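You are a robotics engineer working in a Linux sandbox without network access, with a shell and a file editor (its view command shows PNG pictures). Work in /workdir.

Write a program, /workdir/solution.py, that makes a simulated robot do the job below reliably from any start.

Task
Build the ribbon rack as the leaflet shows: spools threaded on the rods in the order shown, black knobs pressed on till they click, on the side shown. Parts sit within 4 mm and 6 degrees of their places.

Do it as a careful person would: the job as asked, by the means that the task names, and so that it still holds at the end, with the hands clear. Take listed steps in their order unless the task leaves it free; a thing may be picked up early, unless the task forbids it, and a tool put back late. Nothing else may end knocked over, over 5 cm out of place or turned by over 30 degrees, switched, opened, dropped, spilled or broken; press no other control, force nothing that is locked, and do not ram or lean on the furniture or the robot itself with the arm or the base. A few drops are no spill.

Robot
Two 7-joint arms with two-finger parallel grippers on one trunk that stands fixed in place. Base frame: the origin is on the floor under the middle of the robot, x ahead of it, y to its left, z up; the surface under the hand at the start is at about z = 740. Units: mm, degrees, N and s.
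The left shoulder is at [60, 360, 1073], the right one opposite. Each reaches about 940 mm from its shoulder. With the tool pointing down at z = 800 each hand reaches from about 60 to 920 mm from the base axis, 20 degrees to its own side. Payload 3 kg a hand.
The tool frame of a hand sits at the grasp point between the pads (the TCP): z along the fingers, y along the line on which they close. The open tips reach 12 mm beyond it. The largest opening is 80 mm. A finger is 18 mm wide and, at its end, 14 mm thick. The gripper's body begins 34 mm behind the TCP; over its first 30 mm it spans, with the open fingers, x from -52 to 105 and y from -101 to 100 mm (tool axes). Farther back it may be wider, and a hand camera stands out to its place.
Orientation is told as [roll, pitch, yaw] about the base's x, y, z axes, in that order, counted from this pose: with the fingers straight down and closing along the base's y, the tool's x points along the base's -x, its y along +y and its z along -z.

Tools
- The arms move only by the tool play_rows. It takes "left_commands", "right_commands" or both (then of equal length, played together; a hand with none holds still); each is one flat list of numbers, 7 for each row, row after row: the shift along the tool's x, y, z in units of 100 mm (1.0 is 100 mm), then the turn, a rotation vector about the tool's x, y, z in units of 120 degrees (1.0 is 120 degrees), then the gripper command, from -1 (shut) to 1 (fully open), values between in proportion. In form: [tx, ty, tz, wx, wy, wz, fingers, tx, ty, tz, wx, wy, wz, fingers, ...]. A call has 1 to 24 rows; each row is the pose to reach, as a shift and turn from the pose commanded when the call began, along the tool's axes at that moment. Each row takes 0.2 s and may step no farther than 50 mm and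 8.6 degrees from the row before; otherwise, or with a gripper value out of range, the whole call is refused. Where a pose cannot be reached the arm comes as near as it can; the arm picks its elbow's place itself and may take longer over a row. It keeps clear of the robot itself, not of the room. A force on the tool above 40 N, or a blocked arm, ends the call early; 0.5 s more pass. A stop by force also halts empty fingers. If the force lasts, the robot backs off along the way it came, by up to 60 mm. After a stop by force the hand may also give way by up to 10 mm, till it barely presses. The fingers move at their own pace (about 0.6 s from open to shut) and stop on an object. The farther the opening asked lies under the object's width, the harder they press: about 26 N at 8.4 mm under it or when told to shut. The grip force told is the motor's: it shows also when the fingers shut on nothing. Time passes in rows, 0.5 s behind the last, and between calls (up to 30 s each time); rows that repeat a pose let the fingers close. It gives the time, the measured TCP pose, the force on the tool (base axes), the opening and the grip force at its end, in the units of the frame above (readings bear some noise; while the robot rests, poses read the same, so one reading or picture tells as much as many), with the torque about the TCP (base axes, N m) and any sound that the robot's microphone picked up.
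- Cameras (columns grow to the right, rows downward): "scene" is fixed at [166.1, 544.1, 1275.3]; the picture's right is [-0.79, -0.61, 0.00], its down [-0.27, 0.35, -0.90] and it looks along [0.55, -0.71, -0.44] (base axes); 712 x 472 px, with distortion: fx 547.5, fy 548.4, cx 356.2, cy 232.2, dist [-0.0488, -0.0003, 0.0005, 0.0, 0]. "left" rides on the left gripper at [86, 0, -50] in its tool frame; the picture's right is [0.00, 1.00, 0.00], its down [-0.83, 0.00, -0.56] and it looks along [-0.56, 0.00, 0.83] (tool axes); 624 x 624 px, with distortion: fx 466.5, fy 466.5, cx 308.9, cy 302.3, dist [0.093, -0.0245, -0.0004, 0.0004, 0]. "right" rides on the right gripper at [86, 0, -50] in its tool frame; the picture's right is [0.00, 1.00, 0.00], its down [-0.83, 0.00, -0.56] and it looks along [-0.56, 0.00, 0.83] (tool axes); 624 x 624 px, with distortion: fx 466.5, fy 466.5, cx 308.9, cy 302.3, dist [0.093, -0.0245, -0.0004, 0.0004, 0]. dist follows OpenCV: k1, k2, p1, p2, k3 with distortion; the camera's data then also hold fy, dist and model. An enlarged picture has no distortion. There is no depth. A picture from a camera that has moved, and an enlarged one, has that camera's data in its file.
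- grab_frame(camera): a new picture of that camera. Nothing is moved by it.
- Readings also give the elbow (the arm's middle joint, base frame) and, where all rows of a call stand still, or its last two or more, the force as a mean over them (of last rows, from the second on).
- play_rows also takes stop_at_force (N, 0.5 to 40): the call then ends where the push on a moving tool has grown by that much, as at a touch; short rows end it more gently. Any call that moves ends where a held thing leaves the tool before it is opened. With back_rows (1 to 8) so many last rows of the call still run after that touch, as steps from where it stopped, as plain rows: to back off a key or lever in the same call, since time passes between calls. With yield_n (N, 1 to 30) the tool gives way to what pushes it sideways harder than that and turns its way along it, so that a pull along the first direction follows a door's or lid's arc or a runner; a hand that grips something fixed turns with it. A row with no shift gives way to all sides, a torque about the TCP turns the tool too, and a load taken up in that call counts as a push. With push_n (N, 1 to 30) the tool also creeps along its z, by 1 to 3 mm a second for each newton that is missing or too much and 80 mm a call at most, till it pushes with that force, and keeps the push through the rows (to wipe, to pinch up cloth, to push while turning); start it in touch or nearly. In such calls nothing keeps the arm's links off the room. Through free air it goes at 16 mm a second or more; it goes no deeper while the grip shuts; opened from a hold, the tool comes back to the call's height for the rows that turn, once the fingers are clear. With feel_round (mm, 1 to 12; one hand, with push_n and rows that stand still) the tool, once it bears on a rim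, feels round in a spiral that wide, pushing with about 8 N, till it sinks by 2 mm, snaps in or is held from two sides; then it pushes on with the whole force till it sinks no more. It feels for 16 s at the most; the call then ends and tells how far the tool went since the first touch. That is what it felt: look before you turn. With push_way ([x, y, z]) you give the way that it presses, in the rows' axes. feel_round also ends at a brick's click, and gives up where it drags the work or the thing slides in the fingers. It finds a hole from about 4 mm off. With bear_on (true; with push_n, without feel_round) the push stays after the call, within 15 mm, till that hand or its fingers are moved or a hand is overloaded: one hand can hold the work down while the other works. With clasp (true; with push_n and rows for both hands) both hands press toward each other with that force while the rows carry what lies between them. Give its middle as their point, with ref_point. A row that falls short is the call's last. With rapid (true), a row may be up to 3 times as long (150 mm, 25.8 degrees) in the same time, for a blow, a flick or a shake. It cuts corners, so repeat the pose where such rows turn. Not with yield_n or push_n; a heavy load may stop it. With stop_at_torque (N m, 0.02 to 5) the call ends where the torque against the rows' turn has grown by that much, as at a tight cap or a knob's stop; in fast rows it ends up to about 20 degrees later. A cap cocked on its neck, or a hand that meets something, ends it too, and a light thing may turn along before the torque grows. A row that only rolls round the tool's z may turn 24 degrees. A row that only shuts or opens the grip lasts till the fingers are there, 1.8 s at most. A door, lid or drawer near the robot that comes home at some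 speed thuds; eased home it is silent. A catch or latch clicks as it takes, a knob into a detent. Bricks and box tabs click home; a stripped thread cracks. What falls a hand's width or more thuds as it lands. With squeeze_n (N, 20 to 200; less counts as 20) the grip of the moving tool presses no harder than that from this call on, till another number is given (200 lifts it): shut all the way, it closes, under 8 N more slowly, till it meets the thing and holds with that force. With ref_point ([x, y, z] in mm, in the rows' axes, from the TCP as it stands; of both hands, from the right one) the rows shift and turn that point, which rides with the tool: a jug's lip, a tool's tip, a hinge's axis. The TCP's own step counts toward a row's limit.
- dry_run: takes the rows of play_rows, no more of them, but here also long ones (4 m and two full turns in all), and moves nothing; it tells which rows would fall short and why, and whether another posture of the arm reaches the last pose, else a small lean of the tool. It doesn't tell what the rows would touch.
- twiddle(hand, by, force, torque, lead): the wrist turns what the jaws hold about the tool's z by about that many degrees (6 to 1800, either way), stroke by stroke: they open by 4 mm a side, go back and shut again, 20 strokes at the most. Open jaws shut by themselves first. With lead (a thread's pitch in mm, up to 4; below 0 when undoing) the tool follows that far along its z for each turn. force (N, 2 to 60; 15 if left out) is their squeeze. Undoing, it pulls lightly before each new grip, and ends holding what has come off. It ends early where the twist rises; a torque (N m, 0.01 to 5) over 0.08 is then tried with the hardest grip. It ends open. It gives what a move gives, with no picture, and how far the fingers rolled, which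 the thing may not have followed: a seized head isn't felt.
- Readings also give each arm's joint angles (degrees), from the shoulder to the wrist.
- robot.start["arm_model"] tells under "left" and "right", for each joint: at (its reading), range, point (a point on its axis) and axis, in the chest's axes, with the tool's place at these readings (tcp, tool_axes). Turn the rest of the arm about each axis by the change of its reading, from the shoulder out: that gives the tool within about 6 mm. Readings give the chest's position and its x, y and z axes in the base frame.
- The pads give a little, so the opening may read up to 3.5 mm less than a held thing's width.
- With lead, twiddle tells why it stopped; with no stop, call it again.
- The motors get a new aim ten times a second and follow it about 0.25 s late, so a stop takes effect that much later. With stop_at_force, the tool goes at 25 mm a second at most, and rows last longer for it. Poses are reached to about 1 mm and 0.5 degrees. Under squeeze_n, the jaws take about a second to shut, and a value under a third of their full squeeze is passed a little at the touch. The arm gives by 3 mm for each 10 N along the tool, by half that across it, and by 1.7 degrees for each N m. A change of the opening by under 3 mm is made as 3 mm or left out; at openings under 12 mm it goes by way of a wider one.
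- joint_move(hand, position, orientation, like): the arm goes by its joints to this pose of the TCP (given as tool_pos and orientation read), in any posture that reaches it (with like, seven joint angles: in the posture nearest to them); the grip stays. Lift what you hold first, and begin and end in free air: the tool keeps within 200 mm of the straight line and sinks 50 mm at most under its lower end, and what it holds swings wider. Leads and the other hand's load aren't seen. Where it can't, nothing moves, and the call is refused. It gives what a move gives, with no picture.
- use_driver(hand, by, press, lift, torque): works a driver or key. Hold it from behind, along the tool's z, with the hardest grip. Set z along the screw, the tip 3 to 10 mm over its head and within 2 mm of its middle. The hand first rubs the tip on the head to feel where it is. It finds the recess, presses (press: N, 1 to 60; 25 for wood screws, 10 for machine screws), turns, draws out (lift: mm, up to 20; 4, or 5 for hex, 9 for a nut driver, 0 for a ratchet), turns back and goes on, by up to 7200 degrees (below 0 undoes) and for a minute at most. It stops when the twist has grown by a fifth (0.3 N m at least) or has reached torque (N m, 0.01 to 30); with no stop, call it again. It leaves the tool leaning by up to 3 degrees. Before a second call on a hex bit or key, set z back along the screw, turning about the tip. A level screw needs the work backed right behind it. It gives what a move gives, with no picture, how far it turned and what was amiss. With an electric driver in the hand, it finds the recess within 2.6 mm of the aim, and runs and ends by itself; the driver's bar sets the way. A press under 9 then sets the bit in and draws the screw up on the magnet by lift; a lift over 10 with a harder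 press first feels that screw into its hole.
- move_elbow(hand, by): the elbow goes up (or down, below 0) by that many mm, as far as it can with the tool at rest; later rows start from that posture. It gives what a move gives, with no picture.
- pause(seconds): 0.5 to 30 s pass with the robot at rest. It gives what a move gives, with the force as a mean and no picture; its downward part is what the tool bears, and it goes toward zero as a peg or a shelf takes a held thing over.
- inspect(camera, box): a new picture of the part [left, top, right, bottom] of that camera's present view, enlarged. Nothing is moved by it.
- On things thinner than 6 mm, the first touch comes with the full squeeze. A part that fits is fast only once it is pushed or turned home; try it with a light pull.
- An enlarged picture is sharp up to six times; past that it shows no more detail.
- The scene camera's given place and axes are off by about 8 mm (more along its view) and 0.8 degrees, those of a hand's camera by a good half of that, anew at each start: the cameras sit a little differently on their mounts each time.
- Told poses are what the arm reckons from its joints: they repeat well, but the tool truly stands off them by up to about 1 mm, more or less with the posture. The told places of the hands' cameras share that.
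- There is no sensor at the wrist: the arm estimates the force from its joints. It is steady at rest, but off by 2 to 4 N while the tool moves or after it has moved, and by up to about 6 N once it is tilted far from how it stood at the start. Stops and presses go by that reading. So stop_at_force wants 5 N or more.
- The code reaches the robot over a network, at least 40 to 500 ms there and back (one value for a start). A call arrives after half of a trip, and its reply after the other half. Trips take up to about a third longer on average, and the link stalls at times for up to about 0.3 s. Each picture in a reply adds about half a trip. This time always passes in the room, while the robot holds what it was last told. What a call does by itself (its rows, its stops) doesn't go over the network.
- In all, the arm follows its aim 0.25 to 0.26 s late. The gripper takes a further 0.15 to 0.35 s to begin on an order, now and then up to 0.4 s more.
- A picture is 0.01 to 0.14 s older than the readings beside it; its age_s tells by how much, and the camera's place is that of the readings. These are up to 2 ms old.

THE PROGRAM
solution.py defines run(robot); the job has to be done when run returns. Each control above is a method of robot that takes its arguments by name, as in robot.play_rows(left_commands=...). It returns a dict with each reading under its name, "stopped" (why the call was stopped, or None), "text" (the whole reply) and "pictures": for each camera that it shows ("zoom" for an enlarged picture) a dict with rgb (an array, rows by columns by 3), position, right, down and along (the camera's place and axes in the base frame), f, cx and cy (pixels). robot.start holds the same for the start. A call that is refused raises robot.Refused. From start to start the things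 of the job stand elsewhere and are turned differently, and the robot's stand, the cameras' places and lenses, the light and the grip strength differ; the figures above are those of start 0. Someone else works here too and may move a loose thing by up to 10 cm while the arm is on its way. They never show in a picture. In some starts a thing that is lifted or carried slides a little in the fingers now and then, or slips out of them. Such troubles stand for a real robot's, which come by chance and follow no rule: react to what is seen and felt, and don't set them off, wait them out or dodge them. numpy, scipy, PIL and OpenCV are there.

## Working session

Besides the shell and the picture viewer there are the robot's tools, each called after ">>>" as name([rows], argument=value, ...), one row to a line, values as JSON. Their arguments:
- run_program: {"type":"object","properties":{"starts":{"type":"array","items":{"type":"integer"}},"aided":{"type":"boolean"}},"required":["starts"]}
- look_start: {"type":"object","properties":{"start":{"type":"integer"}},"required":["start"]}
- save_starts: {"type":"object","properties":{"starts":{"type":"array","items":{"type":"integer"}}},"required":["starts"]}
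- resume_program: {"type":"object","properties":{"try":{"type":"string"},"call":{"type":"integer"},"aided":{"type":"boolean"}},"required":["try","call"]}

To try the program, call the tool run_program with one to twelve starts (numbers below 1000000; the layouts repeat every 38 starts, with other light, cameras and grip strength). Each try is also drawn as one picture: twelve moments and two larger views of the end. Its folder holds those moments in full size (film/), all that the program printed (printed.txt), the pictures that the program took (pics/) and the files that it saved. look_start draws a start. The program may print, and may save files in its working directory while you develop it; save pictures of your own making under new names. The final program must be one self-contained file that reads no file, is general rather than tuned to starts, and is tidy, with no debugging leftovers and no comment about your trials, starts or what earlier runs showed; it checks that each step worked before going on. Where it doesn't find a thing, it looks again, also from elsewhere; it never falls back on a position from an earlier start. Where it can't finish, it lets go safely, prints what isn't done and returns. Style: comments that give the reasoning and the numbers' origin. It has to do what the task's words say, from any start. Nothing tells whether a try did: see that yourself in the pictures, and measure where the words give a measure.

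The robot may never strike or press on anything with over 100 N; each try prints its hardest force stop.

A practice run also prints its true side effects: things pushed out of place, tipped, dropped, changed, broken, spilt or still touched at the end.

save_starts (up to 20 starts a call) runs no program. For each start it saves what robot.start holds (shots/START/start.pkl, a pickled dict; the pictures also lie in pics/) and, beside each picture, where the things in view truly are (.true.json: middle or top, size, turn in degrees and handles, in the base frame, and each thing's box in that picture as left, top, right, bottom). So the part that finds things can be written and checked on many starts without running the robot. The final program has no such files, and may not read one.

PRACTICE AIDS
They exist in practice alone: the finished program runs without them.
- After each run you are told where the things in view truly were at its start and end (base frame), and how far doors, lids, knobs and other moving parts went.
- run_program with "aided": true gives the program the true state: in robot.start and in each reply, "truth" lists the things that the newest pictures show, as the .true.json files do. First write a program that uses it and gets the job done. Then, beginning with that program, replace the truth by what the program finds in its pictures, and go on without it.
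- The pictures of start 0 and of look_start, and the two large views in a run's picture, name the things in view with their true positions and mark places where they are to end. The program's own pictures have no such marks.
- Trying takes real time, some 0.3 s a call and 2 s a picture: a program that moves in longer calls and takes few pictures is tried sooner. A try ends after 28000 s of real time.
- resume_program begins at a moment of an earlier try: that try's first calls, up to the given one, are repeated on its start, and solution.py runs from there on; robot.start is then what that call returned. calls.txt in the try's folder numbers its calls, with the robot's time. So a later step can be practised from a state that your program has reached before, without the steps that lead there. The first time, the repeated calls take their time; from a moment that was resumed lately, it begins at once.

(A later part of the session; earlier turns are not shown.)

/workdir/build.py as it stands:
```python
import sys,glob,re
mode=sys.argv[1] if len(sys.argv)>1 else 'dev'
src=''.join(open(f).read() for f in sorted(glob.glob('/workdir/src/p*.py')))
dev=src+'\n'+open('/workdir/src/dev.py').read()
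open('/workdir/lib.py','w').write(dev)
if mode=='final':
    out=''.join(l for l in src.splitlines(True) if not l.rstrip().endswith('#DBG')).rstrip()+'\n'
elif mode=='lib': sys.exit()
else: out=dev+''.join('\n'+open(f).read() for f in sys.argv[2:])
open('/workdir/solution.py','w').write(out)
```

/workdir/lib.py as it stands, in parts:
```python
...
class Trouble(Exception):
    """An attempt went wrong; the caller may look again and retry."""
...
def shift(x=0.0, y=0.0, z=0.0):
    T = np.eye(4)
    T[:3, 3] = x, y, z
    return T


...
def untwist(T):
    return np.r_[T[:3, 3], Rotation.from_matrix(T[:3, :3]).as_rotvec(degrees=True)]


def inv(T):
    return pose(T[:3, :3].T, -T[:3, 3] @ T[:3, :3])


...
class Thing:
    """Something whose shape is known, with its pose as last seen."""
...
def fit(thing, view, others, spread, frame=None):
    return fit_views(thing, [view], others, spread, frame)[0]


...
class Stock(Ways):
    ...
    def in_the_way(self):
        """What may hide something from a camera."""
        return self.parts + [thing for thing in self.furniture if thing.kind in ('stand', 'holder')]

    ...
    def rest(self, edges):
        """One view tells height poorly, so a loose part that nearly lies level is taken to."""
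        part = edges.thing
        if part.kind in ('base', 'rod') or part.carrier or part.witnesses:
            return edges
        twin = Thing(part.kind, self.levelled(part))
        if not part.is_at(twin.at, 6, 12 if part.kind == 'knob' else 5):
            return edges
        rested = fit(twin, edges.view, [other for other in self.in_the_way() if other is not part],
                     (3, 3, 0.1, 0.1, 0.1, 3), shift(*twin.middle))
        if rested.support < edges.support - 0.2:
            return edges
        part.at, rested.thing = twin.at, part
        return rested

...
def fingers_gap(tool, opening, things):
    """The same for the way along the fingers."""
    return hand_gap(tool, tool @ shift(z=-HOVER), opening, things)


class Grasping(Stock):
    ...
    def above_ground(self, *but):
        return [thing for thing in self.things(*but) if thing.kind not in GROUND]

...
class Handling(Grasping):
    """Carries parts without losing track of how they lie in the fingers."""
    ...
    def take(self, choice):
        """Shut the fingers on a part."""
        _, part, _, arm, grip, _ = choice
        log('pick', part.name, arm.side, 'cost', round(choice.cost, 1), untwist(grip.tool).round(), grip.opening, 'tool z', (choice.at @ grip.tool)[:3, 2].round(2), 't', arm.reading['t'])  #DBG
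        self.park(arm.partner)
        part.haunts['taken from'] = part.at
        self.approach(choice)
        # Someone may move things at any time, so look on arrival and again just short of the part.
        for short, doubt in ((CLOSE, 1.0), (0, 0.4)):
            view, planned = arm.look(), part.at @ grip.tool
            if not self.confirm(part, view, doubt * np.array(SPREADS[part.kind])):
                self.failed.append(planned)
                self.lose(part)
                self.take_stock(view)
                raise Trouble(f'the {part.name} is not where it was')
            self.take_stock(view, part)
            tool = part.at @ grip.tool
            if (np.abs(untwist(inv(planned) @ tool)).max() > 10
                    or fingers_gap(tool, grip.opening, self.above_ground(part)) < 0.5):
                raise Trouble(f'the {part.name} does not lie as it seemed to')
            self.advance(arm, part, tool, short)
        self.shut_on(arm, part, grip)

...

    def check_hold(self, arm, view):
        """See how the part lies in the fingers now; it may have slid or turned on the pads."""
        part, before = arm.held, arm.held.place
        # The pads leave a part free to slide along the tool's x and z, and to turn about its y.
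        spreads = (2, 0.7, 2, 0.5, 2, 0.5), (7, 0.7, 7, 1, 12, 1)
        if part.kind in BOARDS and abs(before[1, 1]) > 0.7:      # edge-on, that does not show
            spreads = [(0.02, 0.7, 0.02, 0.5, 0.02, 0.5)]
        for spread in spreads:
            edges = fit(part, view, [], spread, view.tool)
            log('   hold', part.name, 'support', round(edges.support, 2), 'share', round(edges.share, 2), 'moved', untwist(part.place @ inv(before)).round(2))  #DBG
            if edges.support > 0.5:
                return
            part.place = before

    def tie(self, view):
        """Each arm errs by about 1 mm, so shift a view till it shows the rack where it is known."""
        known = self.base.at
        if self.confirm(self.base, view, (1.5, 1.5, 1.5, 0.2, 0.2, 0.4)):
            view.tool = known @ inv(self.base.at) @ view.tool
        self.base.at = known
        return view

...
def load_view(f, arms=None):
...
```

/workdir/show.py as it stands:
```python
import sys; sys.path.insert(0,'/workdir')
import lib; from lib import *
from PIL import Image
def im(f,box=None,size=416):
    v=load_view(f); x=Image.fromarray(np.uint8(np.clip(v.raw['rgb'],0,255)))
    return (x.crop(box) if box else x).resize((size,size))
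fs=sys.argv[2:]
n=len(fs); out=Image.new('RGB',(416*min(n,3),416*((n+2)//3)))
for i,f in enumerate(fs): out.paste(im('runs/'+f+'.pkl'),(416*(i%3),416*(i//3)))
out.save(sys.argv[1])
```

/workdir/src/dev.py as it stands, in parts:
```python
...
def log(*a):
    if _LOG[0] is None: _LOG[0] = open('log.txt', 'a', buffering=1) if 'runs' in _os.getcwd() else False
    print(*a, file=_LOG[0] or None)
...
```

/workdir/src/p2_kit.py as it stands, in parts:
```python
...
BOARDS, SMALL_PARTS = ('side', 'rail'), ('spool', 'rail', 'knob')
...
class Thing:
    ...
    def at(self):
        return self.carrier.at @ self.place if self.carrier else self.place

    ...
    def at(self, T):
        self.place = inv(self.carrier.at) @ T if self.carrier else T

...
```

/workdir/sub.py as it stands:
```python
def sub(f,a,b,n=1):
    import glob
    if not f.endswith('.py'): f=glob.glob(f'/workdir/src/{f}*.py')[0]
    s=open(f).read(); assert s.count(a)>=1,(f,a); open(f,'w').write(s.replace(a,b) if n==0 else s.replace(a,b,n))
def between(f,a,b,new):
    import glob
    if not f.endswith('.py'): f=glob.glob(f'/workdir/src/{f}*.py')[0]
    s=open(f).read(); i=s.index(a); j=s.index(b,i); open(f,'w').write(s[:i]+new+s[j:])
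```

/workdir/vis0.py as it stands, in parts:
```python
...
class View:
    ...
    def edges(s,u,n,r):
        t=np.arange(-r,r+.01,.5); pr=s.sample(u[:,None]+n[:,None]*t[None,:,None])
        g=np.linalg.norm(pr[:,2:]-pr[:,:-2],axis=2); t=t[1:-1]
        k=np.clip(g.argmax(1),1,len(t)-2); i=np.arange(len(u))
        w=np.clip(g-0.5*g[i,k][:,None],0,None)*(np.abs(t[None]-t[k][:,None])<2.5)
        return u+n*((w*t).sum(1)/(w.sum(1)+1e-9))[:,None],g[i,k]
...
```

```bash
cd /workdir && cp -r src src_bak8 && grep -c "has slipped" runs/0[3-5]*/log.txt | grep -v ":0"; grep -h "has slipped" runs/0[3-5]*/log.txt | sort | uniq -c; echo; N=$(grep -n "TROUBLE" runs/050_start30/log.txt | head -1 | cut -d: -f1); sed -n "$((N-30)),$((N+30))p" runs/050_start30/log.txt | cut -c1-260
```

```text
runs/040_start3/log.txt:2
runs/040_start5/log.txt:1
runs/040_start7/log.txt:4
runs/040_start8/log.txt:1
runs/041_start1/log.txt:1
runs/041_start4/log.txt:1
runs/041_start5/log.txt:1
runs/050_start23/log.txt:1
runs/050_start25/log.txt:1
runs/050_start35/log.txt:1
      1 TROUBLE the black has slipped out of the left hand
      1 TROUBLE the blue has slipped out of the left hand
      1 TROUBLE the loaded rod has slipped out of the left hand
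      1 TROUBLE the orange has slipped out of the left hand
      1 TROUBLE the orange has slipped out of the right hand
      2 TROUBLE the pink has slipped out of the left hand
      1 TROUBLE the purple has slipped out of the right hand
      1 TROUBLE the rail has slipped out of the left hand
      1 TROUBLE the rail has slipped out of the right hand
      3 TROUBLE the red has slipped out of the right hand
      1 TROUBLE the yellow has slipped out of the right hand

   hold loaded rod support 0.35 share 0.51 moved [-0.99 -0.2  -0.41  0.    0.27 -0.17]
   hold loaded rod support 0.44 share 0.52 moved [ 1.38 -0.3   0.74  0.07  4.59  0.74]
   confirm base support 0.73 share 0.15 True moved [ 0.4  0.2  0.2 -0.1  0.   0.2] at [695.3  11.9 758.2]
  rows left [718.3  -0.4 925.5] err [-0.   0.2 -0.2 -0.   0.1 -0.2] F [ 2.8 -0.1 -1.3] gap 54.7 [ 82  60 -61  97  58  26  93] {'stop_at_force': 7} 
  view v079 call 295 seen-aim [-0.32 -0.26 -0.31] [-0.12  0.05  0.08]
   hold loaded rod support 0.44 share 0.51 moved [-2.98 -0.68  0.42  0.    0.52 -0.43]
   hold loaded rod support 0.44 share 0.51 moved [-3.1   0.27  0.36 -0.02  0.32 -1.2 ]
   confirm base support 0.64 share 0.14 True moved [ 0.1  0.3  0.  -0.1  0.  -0. ] at [695.4  12.2 758. ]
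  rows left [718.6  -0.4 902.8] err [ 0.1 -0.1 -0.1 -0.1  0.1 -0.2] F [2.8 0.6 0.1] gap 54.7 [ 80  62 -58  96  60  25  92] {'stop_at_force': 7} 
  view v080 call 297 seen-aim [ 0.17 -0.62  0.13] [-0.17  0.05  0.09]
   hold loaded rod support 0.41 share 0.51 moved [-1.84 -0.21 -0.34 -0.    0.41 -0.24]
   hold loaded rod support 0.4 share 0.51 moved [-2.02 -0.19 -0.38  0.01  0.11 -0.37]
   confirm base support 0.69 share 0.15 True moved [ 0.6  0.3  0.  -0.1  0.  -0.1] at [696.   12.4 758. ]
  rows left [720.   -0.4 883.2] err [ 0.3 -2.5 -2.   0.2 -0.4  0.4] F [3.8 1.3 5.9] gap 54.7 [ 79  64 -57  95  60  23  92] {'stop_at_force': 7} 
ROD left 0 4.0 [ 23.   83.5 130. ] [ 0.  0. 75.]
  fingers left 63.0 -> 62.6 grip 0.1 F [1.8 1.8 0.8] 
  rows left [675.8  -0.3 941.4] err [-0.2  0.7 -0.   0.2  0.1  0. ] F [ 3.3  0.  -1. ] gap 62.6 [ 90  55 -63 106  57  24  93]  
  swing left [657.7   5.5 896.7] err [ 0.4  0.1 -0.2 -0.  -0.2  0.3] gap 62.6 [ 71  42 -43 103  32  35  60] dq 1.4 t 587.1 
  swing left [657.   10.7 977.4] err [ 0.5 -0.2  0.1 -0.3 -0.1  0.1] gap 62.6 [ 48  27 -19 100   4  46  30] dq 1.1 t 588.6 
  view v081 call 303 seen-aim [-0.5   0.05 -0.01] [ 0.25 -0.14  0.06]
   confirm base support 0.58 share 0.1 True moved [-0.9 -0.8  0.2 -0.1  0.2  0.1] at [695.2  11.7 758.2]
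FIT loaded rod 1 support 0.29 [ 2.9  6.5 -0.1  1.1 -0.   0. ] True [('ibbon rod', [725.0, 42.0, 883.0], 3.0, 99), ('ibbon rod', [565.0, -100.0, 822.0], -90.0, 0)]
  swing left [678.5 -37.6 977.9] err [-0.1 -0.3 -0.3 -0.1 -0.1 -0.2] gap 62.6 [41 38 -8 78 -7 63 84] dq 0.4 t 591.1 
  view v082 call 305 seen-aim [ 0.09 -0.38  0.16] [0.18 0.02 0.16]
   confirm base support 0.71 share 0.31 True moved [-0.1 -1.3  0.5 -0.2  0.1  0. ] at [695.1  10.4 758.7]
FIT loaded rod 2 support 0.25 [ 4.3  4.8 -4.1  0.9 -0.  -0. ] False [('ibbon rod', [725.0, 42.0, 883.0], 3.0, 99), ('ibbon rod', [565.0, -100.0, 822.0], -90.0, 0)]
  swing left [676.9  59.8 978.3] err [-0.1 -0.  -0.7  0.2  0.   0. ] gap 62.6 [ 22  24   4 102   3  44 -21] dq 1.6 t 595.0 
  view v083 call 307 seen-aim [-0.14 -0.01  0.59] [-0.13  0.1  -0.07]
   confirm base support 0.56 share 0.37 True moved [ 0.2  0.  -0.2  0.  -0.2 -0. ] at [695.3  11.7 758. ]
FIT loaded rod 3 support 0.21 [22.  -2.1  5.4 -1.7 -2.7 -2.7] False [('ibbon rod', [725.0, 42.0, 883.0], 3.0, 99), ('ibbon rod', [565.0, -100.0, 822.0], -90.0, 0)]
TROUBLE the loaded rod is not seen to have gone home
  swing left [634.8   7.7 964.8] err [ 0.4  0.4  0.6 -0.1  0.  -0.1] gap 62.6 [ 34  25  -2 101  -3  49  34] dq 0.1 t 602.0 
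  view v084 call 311 seen-aim [-0.36  0.56 -0.67] [ 0.09 -0.    0.05]
  swing left [654.8 -55.1 965.7] err [-0.  -0.1 -0.3  0.2  0.2 -0.1] gap 62.6 [39 36 -4 82 -3 60 72] dq 0.9 t 604.1 
  view v085 call 313 seen-aim [0.25 0.12 0.26] [-0.28  0.01 -0.06]
  swing left [655.   69.4 965.9] err [-0.4 -0.  -0.4 -0.1 -0.1 -0. ] gap 62.6 [ 23  23   3 105   0  46  -9] dq 1.6 t 607.1 
  view v086 call 315 seen-aim [0.54 0.13 0.86] [ 0.04 -0.21 -0.01]
   confirm knob support 0.88 share 0.89 True moved [-0.4  0.  -0.9  0.   0.1  0. ] at [ 712.4 -246.9  761. ]
   hunt loaded rod [720.  14. 854.] z [ 0.01 -1.   -0.04] 0.15 [(np.float32(0.19), np.float64(0.93), False), (np.float32(0.15), np.float64(0.88), False), (np.float32(0.13), np.float64(0.91), False)] True
   peaks [0.39 0.39 0.37 0.36 0.35 0.35]
   peaks [0.37 0.33 0.33 0.33 0.33 0.33]
   peaks [0.36 0.35 0.34 0.34 0.33 0.32]
   hunt loaded rod [725.  11. 879.] z [-0.01 -0.99 -0.14] 0.45 [(np.float32(0.42), np.float64(0.87), False), (np.float32(0.42), np.float64(0.86), False), (np.float32(0.51), np.float64(0.96), False)] True
   peaks [0.42 0.42 0.38 0.37 0.36 0.35]
   peaks [0.39 0.39 0.39 0.37 0.36 0.34]
   peaks [0.35 0.32 0.32 0.31 0.31 0.3 ]
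   hunt loaded rod [692.  17. 797.] z [ 0.    1.   -0.02] 0.24 [(np.float32(0.16), np.float64(0.86), False), (np.float32(0.34), np.float64(0.86), False), (np.float32(0.22), np.float64(0.77), False)] True
   peaks [0.42 0.4  0.4  0.38 0.35 0.34]
   peaks [0.51 0.5  0.44 0.42 0.4  0.39]
   peaks [0.42 0.4  0.37 0.36 0.36 0.35]
   hunt loaded rod [727.  32. 881.] z [-0.01  0.99  0.16] 0.63 [(np.float32(0.52), np.float64(0.85), False), (np.float32(0.66), np.float64(0.76), True), (np.float32(0.68), np.float64(0.98), True)] True
   found loaded rod [-18.6  21.3 131.7] x [ 0.    0.16 -0.99] z [ 0.01 -0.99 -0.16]
EASE 0 3.0
pick loaded rod right cost 3.0 [  0.   1.   0.  69. -69.  69.] 38 tool z [ 0.34  0.15 -0.93] t 599.8
  swing left [ 590.8  286.4 1023.6] err [ 0.2  0.3  0.  -0.  -0.1  0.1] gap 62.6 [ 12   0  -5 127   0  50 -10] dq 7.0 t 638.8 
  swing left [ 449.8  430.9 1030.2] err [ 0.2  0.1 -0.2  0.1  0.   0.1] gap 62.6 [-11 -24   1 150   1  54 -11] dq 0.8 t 640.3 
  fingers right 38 -> 38.2 grip 0.0 F [-1.4  0.1  0. ] 
  swing right [ 653.7 -211.7 1039.9] err [ 1.  -0.3 -0.2  0.1 -0.1  0.2] gap 38.2 [ 13   8   2 117  -6  45 -26] dq 1.2 t 644.4 
  swing right [700.  101.9 964.8] err [ 0.8  0.  -0.4 -0.2  0.2 -0.3] gap 38.2 [ 33  40   4  83 -11  37 -46] dq 0.4 t 646.2 
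  view v087 call 321 seen-aim [-0.27 -1.08  0.33] [-0.15  0.11  0.13]
   confirm loaded rod support 0.81 share 0.51 True moved [-1.7  2.2 -0.2  0.5  0.6 -0. ] at [725.5  32.  881.8]
```

```bash
cd /workdir && N=$(grep -n "TROUBLE no free way" runs/050_start22/log.txt | head -1 | cut -d: -f1); sed -n "$((N-14)),$((N+14))p" runs/050_start22/log.txt | cut -c1-220; cat src/p5_ways.py
```

```text
  swing left [ 498.1 -137.9  863.7] err [ 0.3 -0.7 -0.1 -0.2 -0.1  0.2] gap 39.8 [ 62  32 -12 112 -67  27 -68] dq 1.8 t 728.0 
  swing left [ 498.2 -268.4  822.9] err [-0.1 -0.2  0.6  0.1 -0.2  0.2] gap 39.8 [ 62  52  -4  83 -56  38 -77] dq 2.3 t 729.9 
  view v085 call 313 seen-aim [0.1  0.39 0.2 ] [ 0.1   0.24 -0.24]
   confirm knob support 0.94 share 1.0 True moved [1.6 0.  1.7 0.  0.5 0. ] at [ 560.  -266.6  761. ]
    ratio [1.09 1.11 0.66]
   confirm yellow support 0.93 share 0.88 True moved [ 1.7  1.7  0.  -0.   0.   0. ] at [ 595.6 -185.4  759. ]
  rows left [ 522.  -266.3  797.2] err [ 0.3 -0.8 -0.5 -0.  -0.2  0.1] F [-2.9  0.4  0.5] gap 39.8 [ 61  57  -5  78 -55  37 -77] {'stop_at_force': 10.0} 
  view v086 call 315 seen-aim [-0.26  0.94  0.8 ] [ 0.1   0.22 -0.17]
   confirm knob support 0.98 share 1.0 True moved [-0.1 -0.   0.3 -0.   0.1 -0. ] at [ 560.3 -266.7  761. ]
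  rows left [ 547.8 -265.9  766.4] err [ 0.  -1.  -0.5 -0.1 -0.2  0.2] F [-1.6  0.3 -0.6] gap 39.8 [ 59  63  -5  71 -55  36 -79] {'stop_at_force': 10.0} 
  fingers left 0 -> 22.7 grip 31.2 F [-1.8  0.6 -0.2] 
  rows left [ 548.2 -266.4  800.8] err [-0.1 -0.5  0.2 -0.1 -0.2  0.2] F [-1.6 -0.1  0. ] gap 22.7 [ 58  59  -4  73 -54  37 -81]  
  view v087 call 319 seen-aim [-0.09  0.41  0.31] [ 0.09  0.24 -0.25]
   hold knob support 0.98 share 0.72 moved [-0.14 -0.7   0.35  0.02 -0.76  0.02]
TROUBLE no free way for the left arm
  swing left [ 425.1 -237.   803.8] err [-0.2 -0.6  0.1  0.1 -0.2 -0.1] gap 22.7 [ 70  49  -3  89 -56  54 -96] dq 1.8 t 768.4 
  swing left [517.5 -52.1 890.7] err [ 0.1 -0.7 -0.7 -0.1  0.   0. ] gap 22.7 [ 45  29   4 105 -34  59 -77] dq 1.2 t 770.3 
  swing left [513.1 115.6 962.4] err [ 0.5 -0.  -0.1  0.2  0.2 -0.2] gap 22.7 [ 24  10   8 121 -11  64 -59] dq 1.2 t 772.1 
  swing left [ 452.3  233.9 1009.1] err [ 0.8 -0.3  0.2  0.1  0.3  0.1] gap 22.7 [  0 -10  14 137  11  70 -40] dq 1.1 t 773.8 
  swing left [529.9 176.2 999.2] err [ 0.3 -0.3 -0.3 -0.1  0.1 -0.3] gap 22.7 [  2  15  14 109  15  86 -95] dq 3.8 t 776.2 
  swing left [581.8 131.1 947.2] err [-0.2 -0.4  0.2 -0.1  0.   0.1] gap 22.7 [  10   39    6   82   20  102 -152] dq 0.6 t 778.6 
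  view v088 call 328 seen-aim [-0.19  0.66 -0.32] [-0.06 -0.05  0.08]
   hold knob support 0.98 share 0.71 moved [-0.52 -0.11  0.29  0.03  0.59 -0.03]
   confirm rod support 0.73 share 0.15 True moved [-0.  -0.2  0.2  0.1 -0.   0. ] at [576.3 128.5 821.7]
  rows left [582.5 130.5 927.3] err [-0.1 -0.1  0.1  0.   0.  -0.1] F [-1.2  0.1  0.8] gap 22.7 [  10   41    6   82   20  102 -152]  
  rows left [583.1 130.7 913.7] err [-2.3 -0.1 -2.6  0.  -0.1 -0.1] F [-1.5  0.2  1.4] gap 22.7 [  10   42    6   82   20  100 -153] {'stop_at_force': 7} {'stopped': 'stopped in row 7 (left hand): the force on the tool c
ONTO knob [0. 0. 0.] 1.5
  fingers left 31 -> 30.7 grip 0.1 F [-1.4  0.2  0.5] 
  rows left [638.8 146.  961.5] err [ 0.2 -0.2  0.  -0.   0.1  0. ] F [-0.5  1.3  0.3] gap 30.7 [   8   52    7   58   19  114 -150]  
# --------------------------------------------------------------------------
# Ways through the room
# --------------------------------------------------------------------------

# Roughly how far the hand travels per degree of each joint.
JOINT_LEVERS = np.array([14, 14, 10, 10, 6, 6, 3])
TRAVEL_GAP = 18.0      # the gap kept on the way, where the way's ends have that much


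def camera_pose(target, distance, yaw, slant):
    """The tool's pose that has the camera look at the target, slant degrees off straight down."""
    T = hand_pose((0, 0, 0), yaw, slant - 34.2)
    return shift(*(target - carry(T @ CAMERA, (0, 0, distance)))) @ T


def is_free(spare, start, goal):
    """Is there room to spare all along the way on which the joints turn evenly?"""
    length, done = np.abs(goal - start) @ JOINT_LEVERS, 0.0
    while done < length:
        room = spare(start + (goal - start) * done / length)
        if room < 0:
            return False
        done += room + 10
    return True


def shortest_way(stops, passable):
    """The way from stop 0 to stop 1, or None.  Only stretches that it would use are checked."""
    lengths = np.abs(np.array(stops)[:, None] - stops) @ JOINT_LEVERS + 150
    while True:
        before = dijkstra(lengths, indices=1, return_predecessors=True)[1]
        if before[0] < 0:
            return None
        way = [0]
        while way[-1] != 1:
            way.append(before[way[-1]])
        blocked = next((ends for ends in zip(way, way[1:]) if not passable(*sorted(ends))), None)
        if blocked is None:
            return [stops[i] for i in way[1:]]
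        lengths[blocked] = lengths[blocked[::-1]] = np.inf


class Ways:
    """Knows what stands where, and takes the arms past it."""

    def __init__(self, robot):
        self.robot = Link(robot)
        self.arms = left, right = Arm(self.robot, 'left'), Arm(self.robot, 'right')
        left.partner, right.partner = right, left
        self.parts = []
        # Till the mat is seen, keep clear of the room wherever the robot may stand in it.
        self.furniture = [Thing(kind, flat_pose(725, y, MAT_Z, 0))
                          for y in (-150, 70) for kind in ('room', 'unseen')]
        self.bad_ground = []      # where a part that fell would be hard to get back
        self.lane = []            # points that lead between those places
        self.random = np.random.default_rng(0)

    def things(self, *but):
        """All that stands or lies in the room."""
        return [thing for thing in self.furniture + self.parts
                if thing not in but and thing.carrier not in self.arms]

    def obstacles(self, arm):
        other = arm.partner
        return self.things() + other.hand + ([other.held] if other.held else [])

    def arm_gap(self, arm, joints, things, other_joints):
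        """The arm's gap to the things, to the trunk and to the other arm in that posture."""
        centres, radii = arm.balls(joints)
        its_centres, its_radii = arm.partner.balls(other_joints)
        between = np.linalg.norm(centres[:, None] - its_centres, axis=2)
        between -= radii[:, None] + its_radii
        links, hand = slice(0, -HAND_BALLS), slice(-HAND_BALLS, None)
        between[hand, hand] = np.inf      # balls are too coarse for two hands that meet
        return min(clearance(centres[links], radii[links], things), between.min(),
                   (centres[hand, 0] - radii[hand]).min() - TRUNK_FRONT)

    def gap_at(self, arm, joints, things):
        """The gap around the arm, its hand and what that holds."""
        tool = arm.links(joints)[0]
        gap = min(self.arm_gap(arm, joints, things, arm.partner.joints),
                  hand_clearance(tool, arm.gap, things))
        if arm.held:
            gap = min(gap, clearance(carry(tool @ arm.held.place, SKINS[arm.held.kind]), 0, things))
        return gap

    def route(self, arm, goal, zones, rounds):
        """Postures that lead to the goal without the hand passing over the zones, or None.

        It tries the direct way, then ways over the top, then some rounds of random detours.
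        """
        things, start = self.obstacles(arm), arm.joints

        def gaps(joints):
            tcp = arm.links(joints)[0][None, :3, 3]
            return np.array([self.gap_at(arm, joints, things)]
                            + [clearance(tcp, 0, [zone], 100) for zone in zones])

        least = np.minimum([TRAVEL_GAP] + [0] * len(zones), np.minimum(gaps(start), gaps(goal)) - 3)

        def spare(joints):
            return (gaps(joints) - least).min()

        def lifts(joints):
            tool, high = arm.links(joints)[0], max(arm.links(q)[0][2, 3] for q in (start, goal))
            poses = [shift(-back, aside * arm.outward, up) @ tool for back, aside, up in (
                (0, 0, 60), (30, 0, 130), (60, 0, 200), (120, 0, 120), (140, 0, 250), (0, 130, 40))]
            poses += [pose(tool[:3, :3], (*point[:2], high + up))
                      for point in (self.lane if zones else ()) for up in (0, 45)]
            return [q for q in (arm.follow(joints, T) for T in poses) if q is not None]

        if is_free(spare, start, goal):
            return [goal]
        stops, more = [start, goal], lifts(start) + lifts(goal) + lifts((start + goal) / 2)
        passable = functools.cache(lambda i, j: is_free(spare, stops[i], stops[j]))
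        for _ in range(rounds + 1):
            stops += [q for q in more if arm.within_limits(q) and spare(q) > 0]
            way = shortest_way(stops, passable)
            if way:
                return way
            mixes = self.random.dirichlet([0.6, 0.6, 0.4], 12) @ [start, goal, arm.parked]
            more = mixes + self.random.normal(0, 12, mixes.shape)
        return None

    def travel(self, arm, goal):
        """Take the arm to a posture; with a part in the hand, over good ground if that can be."""
        way = (arm.held and self.route(arm, goal, self.bad_ground, 0)
               or self.route(arm, goal, [], 16))
        if not way:
            raise Trouble(f'no free way for the {arm.side} arm')
        for stop in way:
            start = arm.joints
            # In short stretches joint_move has no cause to leave the way that was checked.
            count = int(np.abs(stop - start) @ JOINT_LEVERS / 1500) + 1
            for k in range(1, count + 1):
                joints = start + (stop - start) * k / count
                if np.abs(joints - arm.joints).max() > 0.5 and not arm.swing(joints):
                    self.creep(arm, joints)

    def creep(self, arm, goal):
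        """Trace a way by straight rows; joint_move refuses some ends near the edge of reach."""
        start, things = arm.joints, self.obstacles(arm)
        count = int(np.abs(goal - start) @ JOINT_LEVERS / 250) + 1
        for k in range(1, count + 1):
            tool = arm.links(start + (goal - start) * k / count)[0]
            joints = arm.follow(arm.joints, tool)
            if joints is None or self.gap_at(arm, joints, things) < 2:
                raise Trouble(f'the {arm.side} arm finds no way on')
            arm.glide(tool, step=25)

    def get_clear(self, arm):
        """Draw the hand back, or lift what it holds, if it is close to something."""
        things = self.obstacles(arm)
        best, way = min(self.gap_at(arm, arm.joints, things), 12), None
        for length in (15, 30, 50, 75):
            lifted, drawn = raised(arm.tool, length), arm.tool @ shift(z=-length)
            for goal in [lifted] if arm.held else [drawn, lifted]:
                joints = arm.follow(arm.joints, goal)
                gap = -np.inf if joints is None else min(self.gap_at(arm, joints, things), 12)
                if gap > best:
                    best, way = gap, goal
        if way is not None:
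            arm.play(way, step=15, stop_at_force=20)

    def free_posture(self, arm, tool):
        """A posture for this pose that touches nothing and is near the present one, or None."""
        things = self.obstacles(arm)
        for joints in arm.choices(tool, arm.joints):
            if self.gap_at(arm, joints, things) > 10:
                return joints
        return None

    def go_to(self, arm, poses):
        """Go to the first of these poses that can be reached.  Tells whether there was one."""
        if not arm.partner.held:
            self.park(arm.partner)
        for tool in poses:
            joints = self.free_posture(arm, tool)
            if joints is not None:
                self.travel(arm, joints)
                return True
        return False

    def park(self, arm):
        if np.abs(arm.joints - arm.parked).max() > 10:
            self.travel(arm, arm.parked)
```

```bash
cd /workdir && N=$(grep -n "pick loaded rod" runs/050_start30/log.txt | head -1 | cut -d: -f1); sed -n "$((N)),$((N+28))p" runs/050_start30/log.txt | cut -c1-200; python show.py v/a.png 050_start30/v076 050_start30/v077 050_start30/v078 050_start30/v079 050_start30/v080 050_start30/v081; grep -h "hold loaded" runs/050*/log.txt | awk '{print $5}' | sort -n | uniq -c | tr '\n' ' '
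```

```text
pick loaded rod left cost 4.2 [  0.   1.  92.  69. -69.  69.] 72 tool z [-0.5  -0.87  0.01] t 524.2
  swing left [ 504.   159.8 1059.7] err [ 0.2  0.1  0.1  0.  -0.1  0.1] gap 0.0 [  8   8   4 112  30  93  38] dq 0.6 t 552.9 
  swing left [604.8 186.4 839.4] err [-0.4 -0.4 -0.3 -0.1 -0.1 -0.2] gap 0.0 [ -9  58   8  86  58 105  34] dq 0.9 t 555.2 
  fingers left 72 -> 72.2 grip 0.1 F [-1.1 -0.2  1.1] 
  view v075 call 283 seen-aim [ 0.6   0.32 -0.41] [ 0.22  0.06 -0.13]
   confirm loaded rod support 0.56 share 0.97 True moved [ 0.1  0.7  0.7  0.3  0.  -0.9] at [566.5 120.6 832.5]
    ratio [1.15 1.2  0.88]
   confirm yellow support 0.64 share 1.0 True moved [ 0.5  6.8 -0.  -0.   0.  -0. ] at [ 586.6 -331.2  759. ]
  rows left [587.4 155.9 840.5] err [-0.5  0.2  0.   0.1  0.  -0.1] F [ 1.2  0.9 -1.5] gap 72.2 [ -7  56   9  90  59 102  33] {'stop_at_force': 10.0} 
  view v076 call 285 seen-aim [ 0.45  0.49 -0.6 ] [ 0.11  0.03 -0.01]
   confirm loaded rod support 0.6 share 1.0 True moved [ 0.1  0.3  0.  -0.1 -0.1 -0.2] at [566.7 120.9 832.5]
    ratio [1.16 1.2  0.85]
   confirm yellow support 0.63 share 1.0 True moved [-0.5  1.   0.   0.   0.  -0. ] at [ 586.1 -330.2  759. ]
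  rows left [567.3 121.7 841.2] err [ 0.2 -0.1  0.   0.2 -0.  -0.2] F [ 0.5  2.7 -1.4] gap 72.2 [-4 53  9 95 61 99 31] {'stop_at_force': 10.0} 
  fingers left 0 -> 54.5 grip 30.1 F [-0.4  0.3 -1.8] 
TIP 7 y 1.0
  rows left [567.4 121.9 902.8] err [-0.9 -0.1  0.9  0.1  0.3 -0.1] F [-0.4  0.5 -2.6] gap 54.7 [ 14  22   2 117  42  61  47]  
  view v077 call 289 seen-aim [ 0.32  0.4  -0.06] [-0.12  0.05  0.13]
   hold loaded rod support 0.3 share 0.51 moved [-1.71 -0.19 -0.49  0.01 -0.62 -0.52]
   hold loaded rod support 0.33 share 0.51 moved [-2.44 -0.67  0.33  0.03  0.71  0.21]
  swing left [578.7  12.  929. ] err [-0.5 -0.   0.3  0.1 -0.1  0.1] gap 54.7 [ 42  25 -15 106  37  58  78] dq 1.8 t 570.9 
  swing left [ 545.8 -129.8  999.9] err [-0.1  0.2  0.  -0.1  0.1  0.2] gap 54.7 [ 71  29 -33  96  33  56 108] dq 2.5 t 572.5 
  swing left [718.1   0.9 955.3] err [-0.1 -0.3 -0.2 -0.   0.1 -0. ] gap 54.7 [ 84  59 -64  97  57  29  93] dq 1.0 t 574.2 
  view v078 call 293 seen-aim [ 0.42  0.08 -0.27] [-0.05  0.02 -0.1 ]
   hold loaded rod support 0.35 share 0.51 moved [-0.99 -0.2  -0.41  0.    0.27 -0.17]
   hold loaded rod support 0.44 share 0.52 moved [ 1.38 -0.3   0.74  0.07  4.59  0.74]
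   confirm base support 0.73 share 0.15 True moved [ 0.4  0.2  0.2 -0.1  0.   0.2] at [695.3  11.9 758.2]
  rows left [718.3  -0.4 925.5] err [-0.   0.2 -0.2 -0.   0.1 -0.2] F [ 2.8 -0.1 -1.3] gap 54.7 [ 82  60 -61  97  58  26  93] {'stop_at_force': 7} 
  view v079 call 295 seen-aim [-0.32 -0.26 -0.31] [-0.12  0.05  0.08]
      1 0.3       1 0.31       1 0.33       1 0.35       1 0.4       1 0.41       3 0.44       1 0.47       1 0.51       2 0.56       5 0.57       2 0.58       4 0.59       5 0.6       2 0.61       7 0.62       2 0.63       5 0.64       4 0.65       2 0.66       8 0.67       3 0.68       3 0.69       6 0.7       6 0.71       2 0.72       1 0.75       3 0.76       1 0.77       2 0.78 
```

View /workdir/v/a.png

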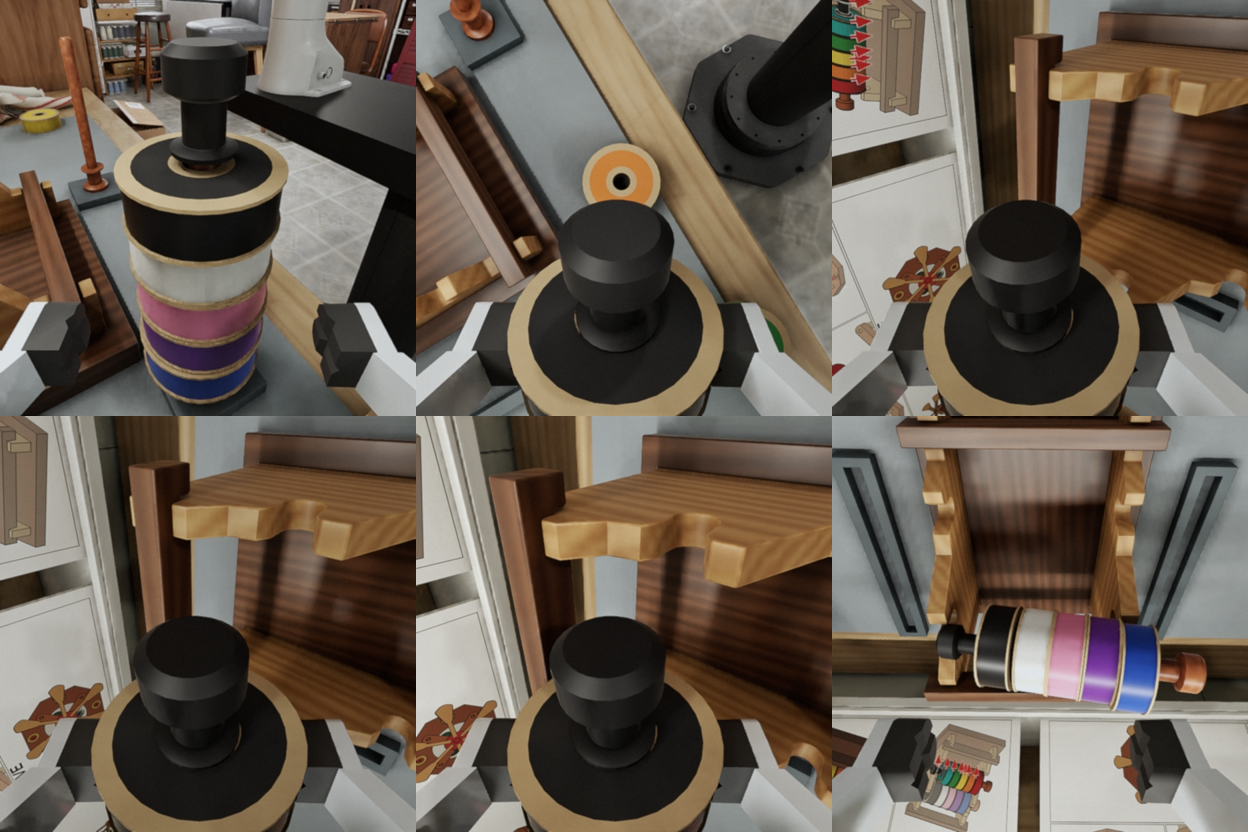

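```bash
cd /workdir && cat > e1.py <<'EOF'
from sub import *
between('p7', "    def check_hold(self, arm, view):", "    def tie(self, view):", '''    def check_hold(self, arm, view):
        """See how the part lies in the fingers now; it may have slid or turned on the pads."""
        part, before = arm.held, arm.held.place
        # The pads leave a part free to slide along the tool's x and z, and to turn about its y.
        slides = (0, -13, 13, -26, 26) if part.kind == 'loaded rod' else (0,)
        searches = [((0,), (2, 0.7, 2, 0.5, 2, 0.5)), (slides, (7, 0.7, 7, 1, 12, 1))]
        if part.kind in BOARDS and abs(before[1, 1]) > 0.7:      # edge-on, that does not show
            searches = [((0,), (0.02, 0.7, 0.02, 0.5, 0.02, 0.5))]
        for slides, spread in searches:
            fits = [(0.5, before)]
            for slide in slides:
                part.place = shift(slide) @ before
                fits.append((fit(part, view, [], spread, view.tool).support, part.place))
                log('   hold', part.name, 'support', round(fits[-1][0], 2), 'moved', untwist(part.place @ inv(before)).round(2))  #DBG
            support, part.place = max(fits, key=lambda found: found[0])
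            if support > 0.5:
                return

''')
sub('p6', """        rested = fit(twin, edges.view, [other for other in self.in_the_way() if other is not part],
                     (3, 3, 0.1, 0.1, 0.1, 3), shift(*twin.middle))
""", """        spins_unseen = part.kind not in BOARDS and abs(twin.at[2, 2]) > 0.7
        rested = fit(twin, edges.view, [other for other in self.in_the_way() if other is not part],
                     (3, 3, 0.1, 0.1, 0.1, 0.01 if spins_unseen else 3), shift(*twin.middle))
""")
sub('p7', """                    or fingers_gap(tool, grip.opening, self.above_ground(part)) < 0.5):
                raise Trouble(""", """                    or fingers_gap(tool, grip.opening, self.above_ground(part)) < 0.5):
                self.failed.append(planned)
                raise Trouble(""")
EOF
python e1.py && python build.py lib && cat sub.py | head -20 && sed -n 1,60p src/dev.py && grep -n "class Thing" -A60 src/p2_kit.py
```

```text
def sub(f,a,b,n=1):
    import glob
    if not f.endswith('.py'): f=glob.glob(f'/workdir/src/{f}*.py')[0]
    s=open(f).read(); assert s.count(a)>=1,(f,a); open(f,'w').write(s.replace(a,b) if n==0 else s.replace(a,b,n))
def between(f,a,b,new):
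    import glob
    if not f.endswith('.py'): f=glob.glob(f'/workdir/src/{f}*.py')[0]
    s=open(f).read(); i=s.index(a); j=s.index(b,i); open(f,'w').write(s[:i]+new+s[j:])
import pickle as _pk, os as _os, time as _time
np.set_printoptions(precision=2, suppress=True, linewidth=200)
_LOG = [None]
def log(*a):
    if _LOG[0] is None: _LOG[0] = open('log.txt', 'a', buffering=1) if 'runs' in _os.getcwd() else False
    print(*a, file=_LOG[0] or None)
def extras(r):
    ex = {k: v for k, v in r.items() if not k.startswith(('left_', 'right_', 'chest', 'left joints', 'right joints')) and k not in ('t', 'text', 'truth', 'pictures') and v is not None and not k.startswith('stopped in')}
    if 'stopped' in ex: ex['stopped'] = ex['stopped'][:110]
    return ex or ''

def draw(view, matches, scale=1, crop=False):
    from PIL import Image, ImageDraw
    im = np.clip(view.image, 0, 255); im = (im / 255) ** 0.75 * 255
    im = Image.fromarray(im.astype(np.uint8)); im = im.resize((im.width * scale, im.height * scale), Image.BICUBIC); d = ImageDraw.Draw(im)
    allp = []
    for e in matches:
        if not len(e.points): continue
        ok = (e.weights > 0.5) & (np.abs(e.misses) < 1.5)
        for p, g in zip((e.pixels + 0.5) * scale, ok):
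            d.rectangle([p[0] - .7, p[1] - .7, p[0] + .7, p[1] + .7], fill=(0, 255, 0) if g else (255, 0, 255))
        p = (e.pixels.mean(0) + .5) * scale; allp.append(e.pixels * scale)
        d.text(tuple(p), f'{e.thing.name[:6]} {e.support:.2f}', fill=(255, 255, 0), stroke_width=1, stroke_fill=(0, 0, 0), font_size=13)
    if crop and allp:
        P = np.vstack(allp); c = (P.min(0) + P.max(0)) / 2; h = (P.max(0) - P.min(0)).max() / 2 + 20
        im = im.crop((int(c[0] - h), int(c[1] - h), int(c[0] + h), int(c[1] + h)))
    return im

_N = [0]
def save_view(arm, reply):
    _N[0] += 1; _TRUTH[0] = reply.get('truth')
    c = dict(reply['pictures']['zoom']); c['rgb'] = cv2.imencode('.png', np.asarray(c['rgb']))[1]
    c.update(tool=arm.tool, gap=arm.gap, side=arm.side, mount=arm.mount.copy(), truth=reply.get('truth'), call=_PRE[0] + getattr(arm.robot.robot, '_n', 0) - 1,
             reading={k: v for k, v in reply.items() if k not in ('pictures', 'truth')}, held=arm.held and (arm.held.kind, arm.held.name, arm.held.place), partner=(arm.partner.tool, arm.partner.gap))
    _pk.dump(c, open(f'v{_N[0]:03d}.pkl', 'wb'))
    d = untwist(arm.tool @ inv(arm.aim)); log(f'  view v{_N[0]:03d} call', c['call'], 'seen-aim', (arm.tool[:3, 3] - arm.aim[:3, 3]).round(2), d[3:].round(2))
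class FakeArm:
    def __init__(s, side): s.mount = np.zeros(6); s.side = side; s.held = None
    hand = property(lambda s: hand_things(s.tool, s.gap))
def load_view(f, arms=None):
    c = _pk.load(open(f, 'rb')); c['rgb'] = cv2.imdecode(c['rgb'], 1)
    arm = FakeArm(c['side']) if arms is None else arms.setdefault(c['side'], FakeArm(c['side']))
    if arms is None: arm.mount = c['mount']
    arm.tool, arm.gap = c['tool'], c['gap']
    arm.partner = FakeArm('x'); arm.partner.tool, arm.partner.gap = c.get('partner', (shift(z=3000), 80))
    v = View(arm, c); v.raw = c
    return v

_PRE = [0]
def checkpoint(w, name):
    link = w.robot; n = w.ncalls = _PRE[0] + link.robot._n - 1
    w.robot = None
    for a in w.arms: a.robot = None; a.reading = {k: v for k, v in a.reading.items() if k != 'pictures'}
    _pk.dump(_plain(w), open(f'state_{name}.pkl', 'wb'))
    w.robot = link
    for a in w.arms: a.robot = link
    log('CHECKPOINT', name, 'call', n, 't', max(a.reading['t'] for a in w.arms), 'clock', round(_time.time() - _T0))
_T0 = _time.time()
def _plain(w):
    import io
114:class Thing:
115-    """Something whose shape is known, with its pose as last seen."""
116-
117-    def __init__(self, kind, at, name=None):
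118-        self.kind, self.name = kind, name or kind
119-        self.carrier = None      # the part that it is built on, or the arm that holds it
120-        self.place = at          # its pose on the carrier, or else in the room
121-        self.witnesses = []      # the views that showed how it lies, if it lies askew
122-        self.haunts = {}         # the poses that it was taken from and is bound for
123-
124-    @property
125-    def at(self):
126-        return self.carrier.at @ self.place if self.carrier else self.place
127-
128-    @at.setter
129-    def at(self, T):
130-        self.place = inv(self.carrier.at) @ T if self.carrier else T
131-
132-    def join(self, carrier):
133-        """From now on it moves with the carrier; with None it is loose again."""
134-        at = self.at
135-        self.carrier, self.witnesses = carrier, []
136-        self.at = at
137-
138-    @property
139-    def solids(self):
140-        return SOLIDS[self.kind]
141-
142-    @property
143-    def middle(self):
144-        return carry(self.at, middle_of(self.kind))
145-
146-    @property
147-    def skin(self):
148-        return carry(self.at, SKINS[self.kind])
149-
150-    def is_at(self, wanted, distance, angle):
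151-        """Is it within so many mm and degrees of this pose, or of one that looks the same?"""
152-        T = inv(wanted) @ self.at
153-        x, z = angle_between(T[:3, 0], X_AXIS), angle_between(T[:3, 2], Z_AXIS)
154-        slant = {'side': max(x, z), 'rail': max(min(x, 180 - x), z),
155-                 'spool': min(z, 180 - z)}.get(self.kind, z)
156-        middle = middle_of(self.kind)
157-        return np.linalg.norm(carry(T, middle) - middle) < distance and slant < angle
158-
159-
160-def clearance(points, radii, things, enough=40.0):
161-    """The smallest gap between some balls (radius 0 for points) and the things."""
162-    middle = (points.min(0) + points.max(0)) / 2
163-    spread = np.linalg.norm(points.max(0) - middle) + np.max(radii)
164-    gap = enough
165-    for thing in things:
166-        back, local = inv(thing.at), None
167-        centre = carry(back, middle)
168-        for solid in thing.solids:
169-            if (solid.normals @ centre + solid.offsets).max() - spread < gap:
170-                local = carry(back, points) if local is None else local
171-                gap = min(gap, (solid.distance(local) - radii).min())
172-    return gap
173-
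174-
```

```bash
cd /workdir && cat > t1.py <<'EOF'
import sys, glob
from lib import *
import lib
def one(f):
    v = load_view(f); h = v.raw['held']
    if not h or h[0] != 'loaded rod': return
    arm = v.arm; arm.at = arm.tool
    part = Thing('loaded rod', h[2]); part.carrier = arm; arm.held = part
    print(f)
    Handling.check_hold(None, arm, v)
for f in sys.argv[1:]: one(f)
EOF
python t1.py runs/050_start30/v07[789].pkl runs/050_start30/v080.pkl runs/050_start25/v083.pkl; grep -l "hold loaded rod support 0.\(47\|31\|51\)" runs/050*/log.txt; grep -h "hold loaded rod support 0.\(47\|31\|51\)" -B2 -A2 runs/050*/log.txt | cut -c1-150
```

```text
runs/050_start30/v077.pkl
   hold loaded rod support 0.3 moved [-1.71 -0.19 -0.49  0.01 -0.62 -0.52]
   hold loaded rod support 0.33 moved [-2.44 -0.67  0.33  0.03  0.71  0.21]
   hold loaded rod support 0.43 moved [-14.3   -0.15   2.12  -0.04   5.38  -0.5 ]
   hold loaded rod support 0.3 moved [15.23  0.04  0.18 -0.01 -2.01  0.4 ]
   hold loaded rod support 0.77 moved [-26.85  -0.19   3.16   0.     5.03  -0.08]
   hold loaded rod support 0.28 moved [24.52 -0.    1.12  0.   -3.09  0.13]
runs/050_start30/v078.pkl
   hold loaded rod support 0.35 moved [-0.99 -0.2  -0.41  0.    0.27 -0.17]
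   hold loaded rod support 0.44 moved [ 1.38 -0.3   0.74  0.07  4.59  0.74]
   hold loaded rod support 0.34 moved [-27.76  -0.09  -0.33   0.01  -0.02  -0.32]
   hold loaded rod support 0.29 moved [16.47 -0.14 -0.09  0.01 -0.88 -0.29]
   hold loaded rod support 0.81 moved [-26.92   0.92   4.    -0.24   5.72  -2.5 ]
   hold loaded rod support 0.27 moved [26.95  0.13  0.28 -0.01 -1.26  0.32]
runs/050_start30/v079.pkl
   hold loaded rod support 0.44 moved [-2.98 -0.68  0.42  0.    0.52 -0.43]
   hold loaded rod support 0.44 moved [-3.1   0.27  0.36 -0.02  0.32 -1.2 ]
   hold loaded rod support 0.43 moved [-1.37 -0.16 -0.43  0.02 -0.09 -0.86]
   hold loaded rod support 0.32 moved [12.05 -0.05  0.05  0.03  3.35  0.5 ]
   hold loaded rod support 0.77 moved [-26.81   0.69   3.61  -0.21   5.52  -2.32]
   hold loaded rod support 0.15 moved [ 20.48  -0.25   9.76  -0.06 -19.54   0.2 ]
runs/050_start30/v080.pkl
   hold loaded rod support 0.41 moved [-1.84 -0.21 -0.34 -0.    0.41 -0.24]
   hold loaded rod support 0.4 moved [-2.02 -0.19 -0.38  0.01  0.11 -0.37]
   hold loaded rod support 0.41 moved [-13.58  -0.15  -0.64   0.    -1.58   0.13]
   hold loaded rod support 0.37 moved [11.95  0.21  0.53 -0.08 -3.81  1.18]
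   hold loaded rod support 0.79 moved [-26.82   0.61   3.58  -0.2    5.53  -2.18]
   hold loaded rod support 0.34 moved [28.78  0.62  1.26 -0.05 -2.88  1.13]
runs/050_start25/v083.pkl
   hold loaded rod support 0.66 moved [-1.36 -0.43  2.3   0.   -0.22 -0.34]
runs/050_start23/log.txt
runs/050_start27/log.txt
  swing left [770.9 -52.2 942.8] err [ 0.2 -0.1  0.1 -0.1  0.2 -0.3] gap 54.7 [  21   46   14   80  -76   32 -182] dq 1.4 t 694.0 
  view v081 call 308 seen-aim [-0.27 -0.11 -0.44] [ 0.08 -0.19  0.09]
   hold loaded rod support 0.51 share 0.44 moved [ 0.17  0.36 -1.11 -0.02 -2.15  0.03]
   confirm base support 0.81 share 0.11 True moved [-0.5  0.3 -0.5 -0.1  0.1  0.3] at [745.9 -39.1 757.5]
  rows left [771.3 -53.1 911.9] err [-0.1 -0.1 -0.1 -0.1 -0.  -0. ] F [-0.5  1.4 -1.3] gap 54.7 [  22   49   12   79  -80   28 -179] {'stop_at_force':
--
  rows right [610.5 -51.4 903.4] err [-0.6  0.  -0.3 -0.1  0.1  0.1] F [ 1.6 -0.3 -0.5] gap 54.0 [ 34  26   3 111 -54  51 -60]  
  view v122 call 471 seen-aim [ 0.54 -0.08 -0.51] [-0.01 -0.14 -0.11]
   hold loaded rod support 0.47 share 0.37 moved [-0.24  1.73 -2.66 -0.    1.01  1.1 ]
   hold loaded rod support 0.31 share 0.32 moved [ 0.8   0.57 -7.42 -0.02  0.26  1.22]
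  swing right [704.8  45.5 918.3] err [-0.1  0.3  0.1 -0.1 -0.2 -0.1] gap 54.0 [ 16  40  22  95 -92  34  14] dq 1.6 t 1094.6 
  view v123 call 473 seen-aim [-0.72  0.32 -0.65] [0.11 0.09 0.22]
```

```bash
cd /workdir && python - <<'EOF'
from sub import *
sub('p7', "slides = (0, -13, 13, -26, 26) if part.kind == 'loaded rod' else (0,)", "slides = range(-39, 40, 13) if part.kind == 'loaded rod' else (0,)")
EOF
python build.py lib && python t1.py runs/050_start27/v122.pkl runs/050_start30/v077.pkl && python build.py dev
```

```text
runs/050_start27/v122.pkl
   hold loaded rod support 0.47 moved [-0.24  1.73 -2.66 -0.    1.01  1.1 ]
   hold loaded rod support 0.1 moved [-52.6   -0.04  -4.08  -0.01  -0.59   0.33]
   hold loaded rod support 0.38 moved [-28.7    0.32  -3.15  -0.1   -2.43   1.3 ]
   hold loaded rod support 0.19 moved [-10.38  -0.44  -6.72   0.03   0.91   1.12]
   hold loaded rod support 0.31 moved [ 0.8   0.57 -7.42 -0.02  0.26  1.22]
   hold loaded rod support 0.28 moved [11.07  0.39 -6.15 -0.01  0.13  0.68]
   hold loaded rod support 0.22 moved [29.04  0.12 -6.14 -0.02 -0.58 -0.73]
   hold loaded rod support 0.22 moved [ 32.11   1.04   1.97  -0.13 -11.23   0.49]
runs/050_start30/v077.pkl
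   hold loaded rod support 0.3 moved [-1.71 -0.19 -0.49  0.01 -0.62 -0.52]
   hold loaded rod support 0.72 moved [-26.81   0.39   5.95  -0.07   7.03  -0.56]
   hold loaded rod support 0.77 moved [-26.85  -0.19   3.16   0.     5.03  -0.08]
   hold loaded rod support 0.43 moved [-14.3   -0.15   2.12  -0.04   5.38  -0.5 ]
   hold loaded rod support 0.33 moved [-2.44 -0.67  0.33  0.03  0.71  0.21]
   hold loaded rod support 0.3 moved [15.23  0.04  0.18 -0.01 -2.01  0.4 ]
   hold loaded rod support 0.28 moved [24.52 -0.    1.12  0.   -3.09  0.13]
   hold loaded rod support 0.29 moved [39.62 -0.02 -1.15  0.04  1.96  0.65]
```

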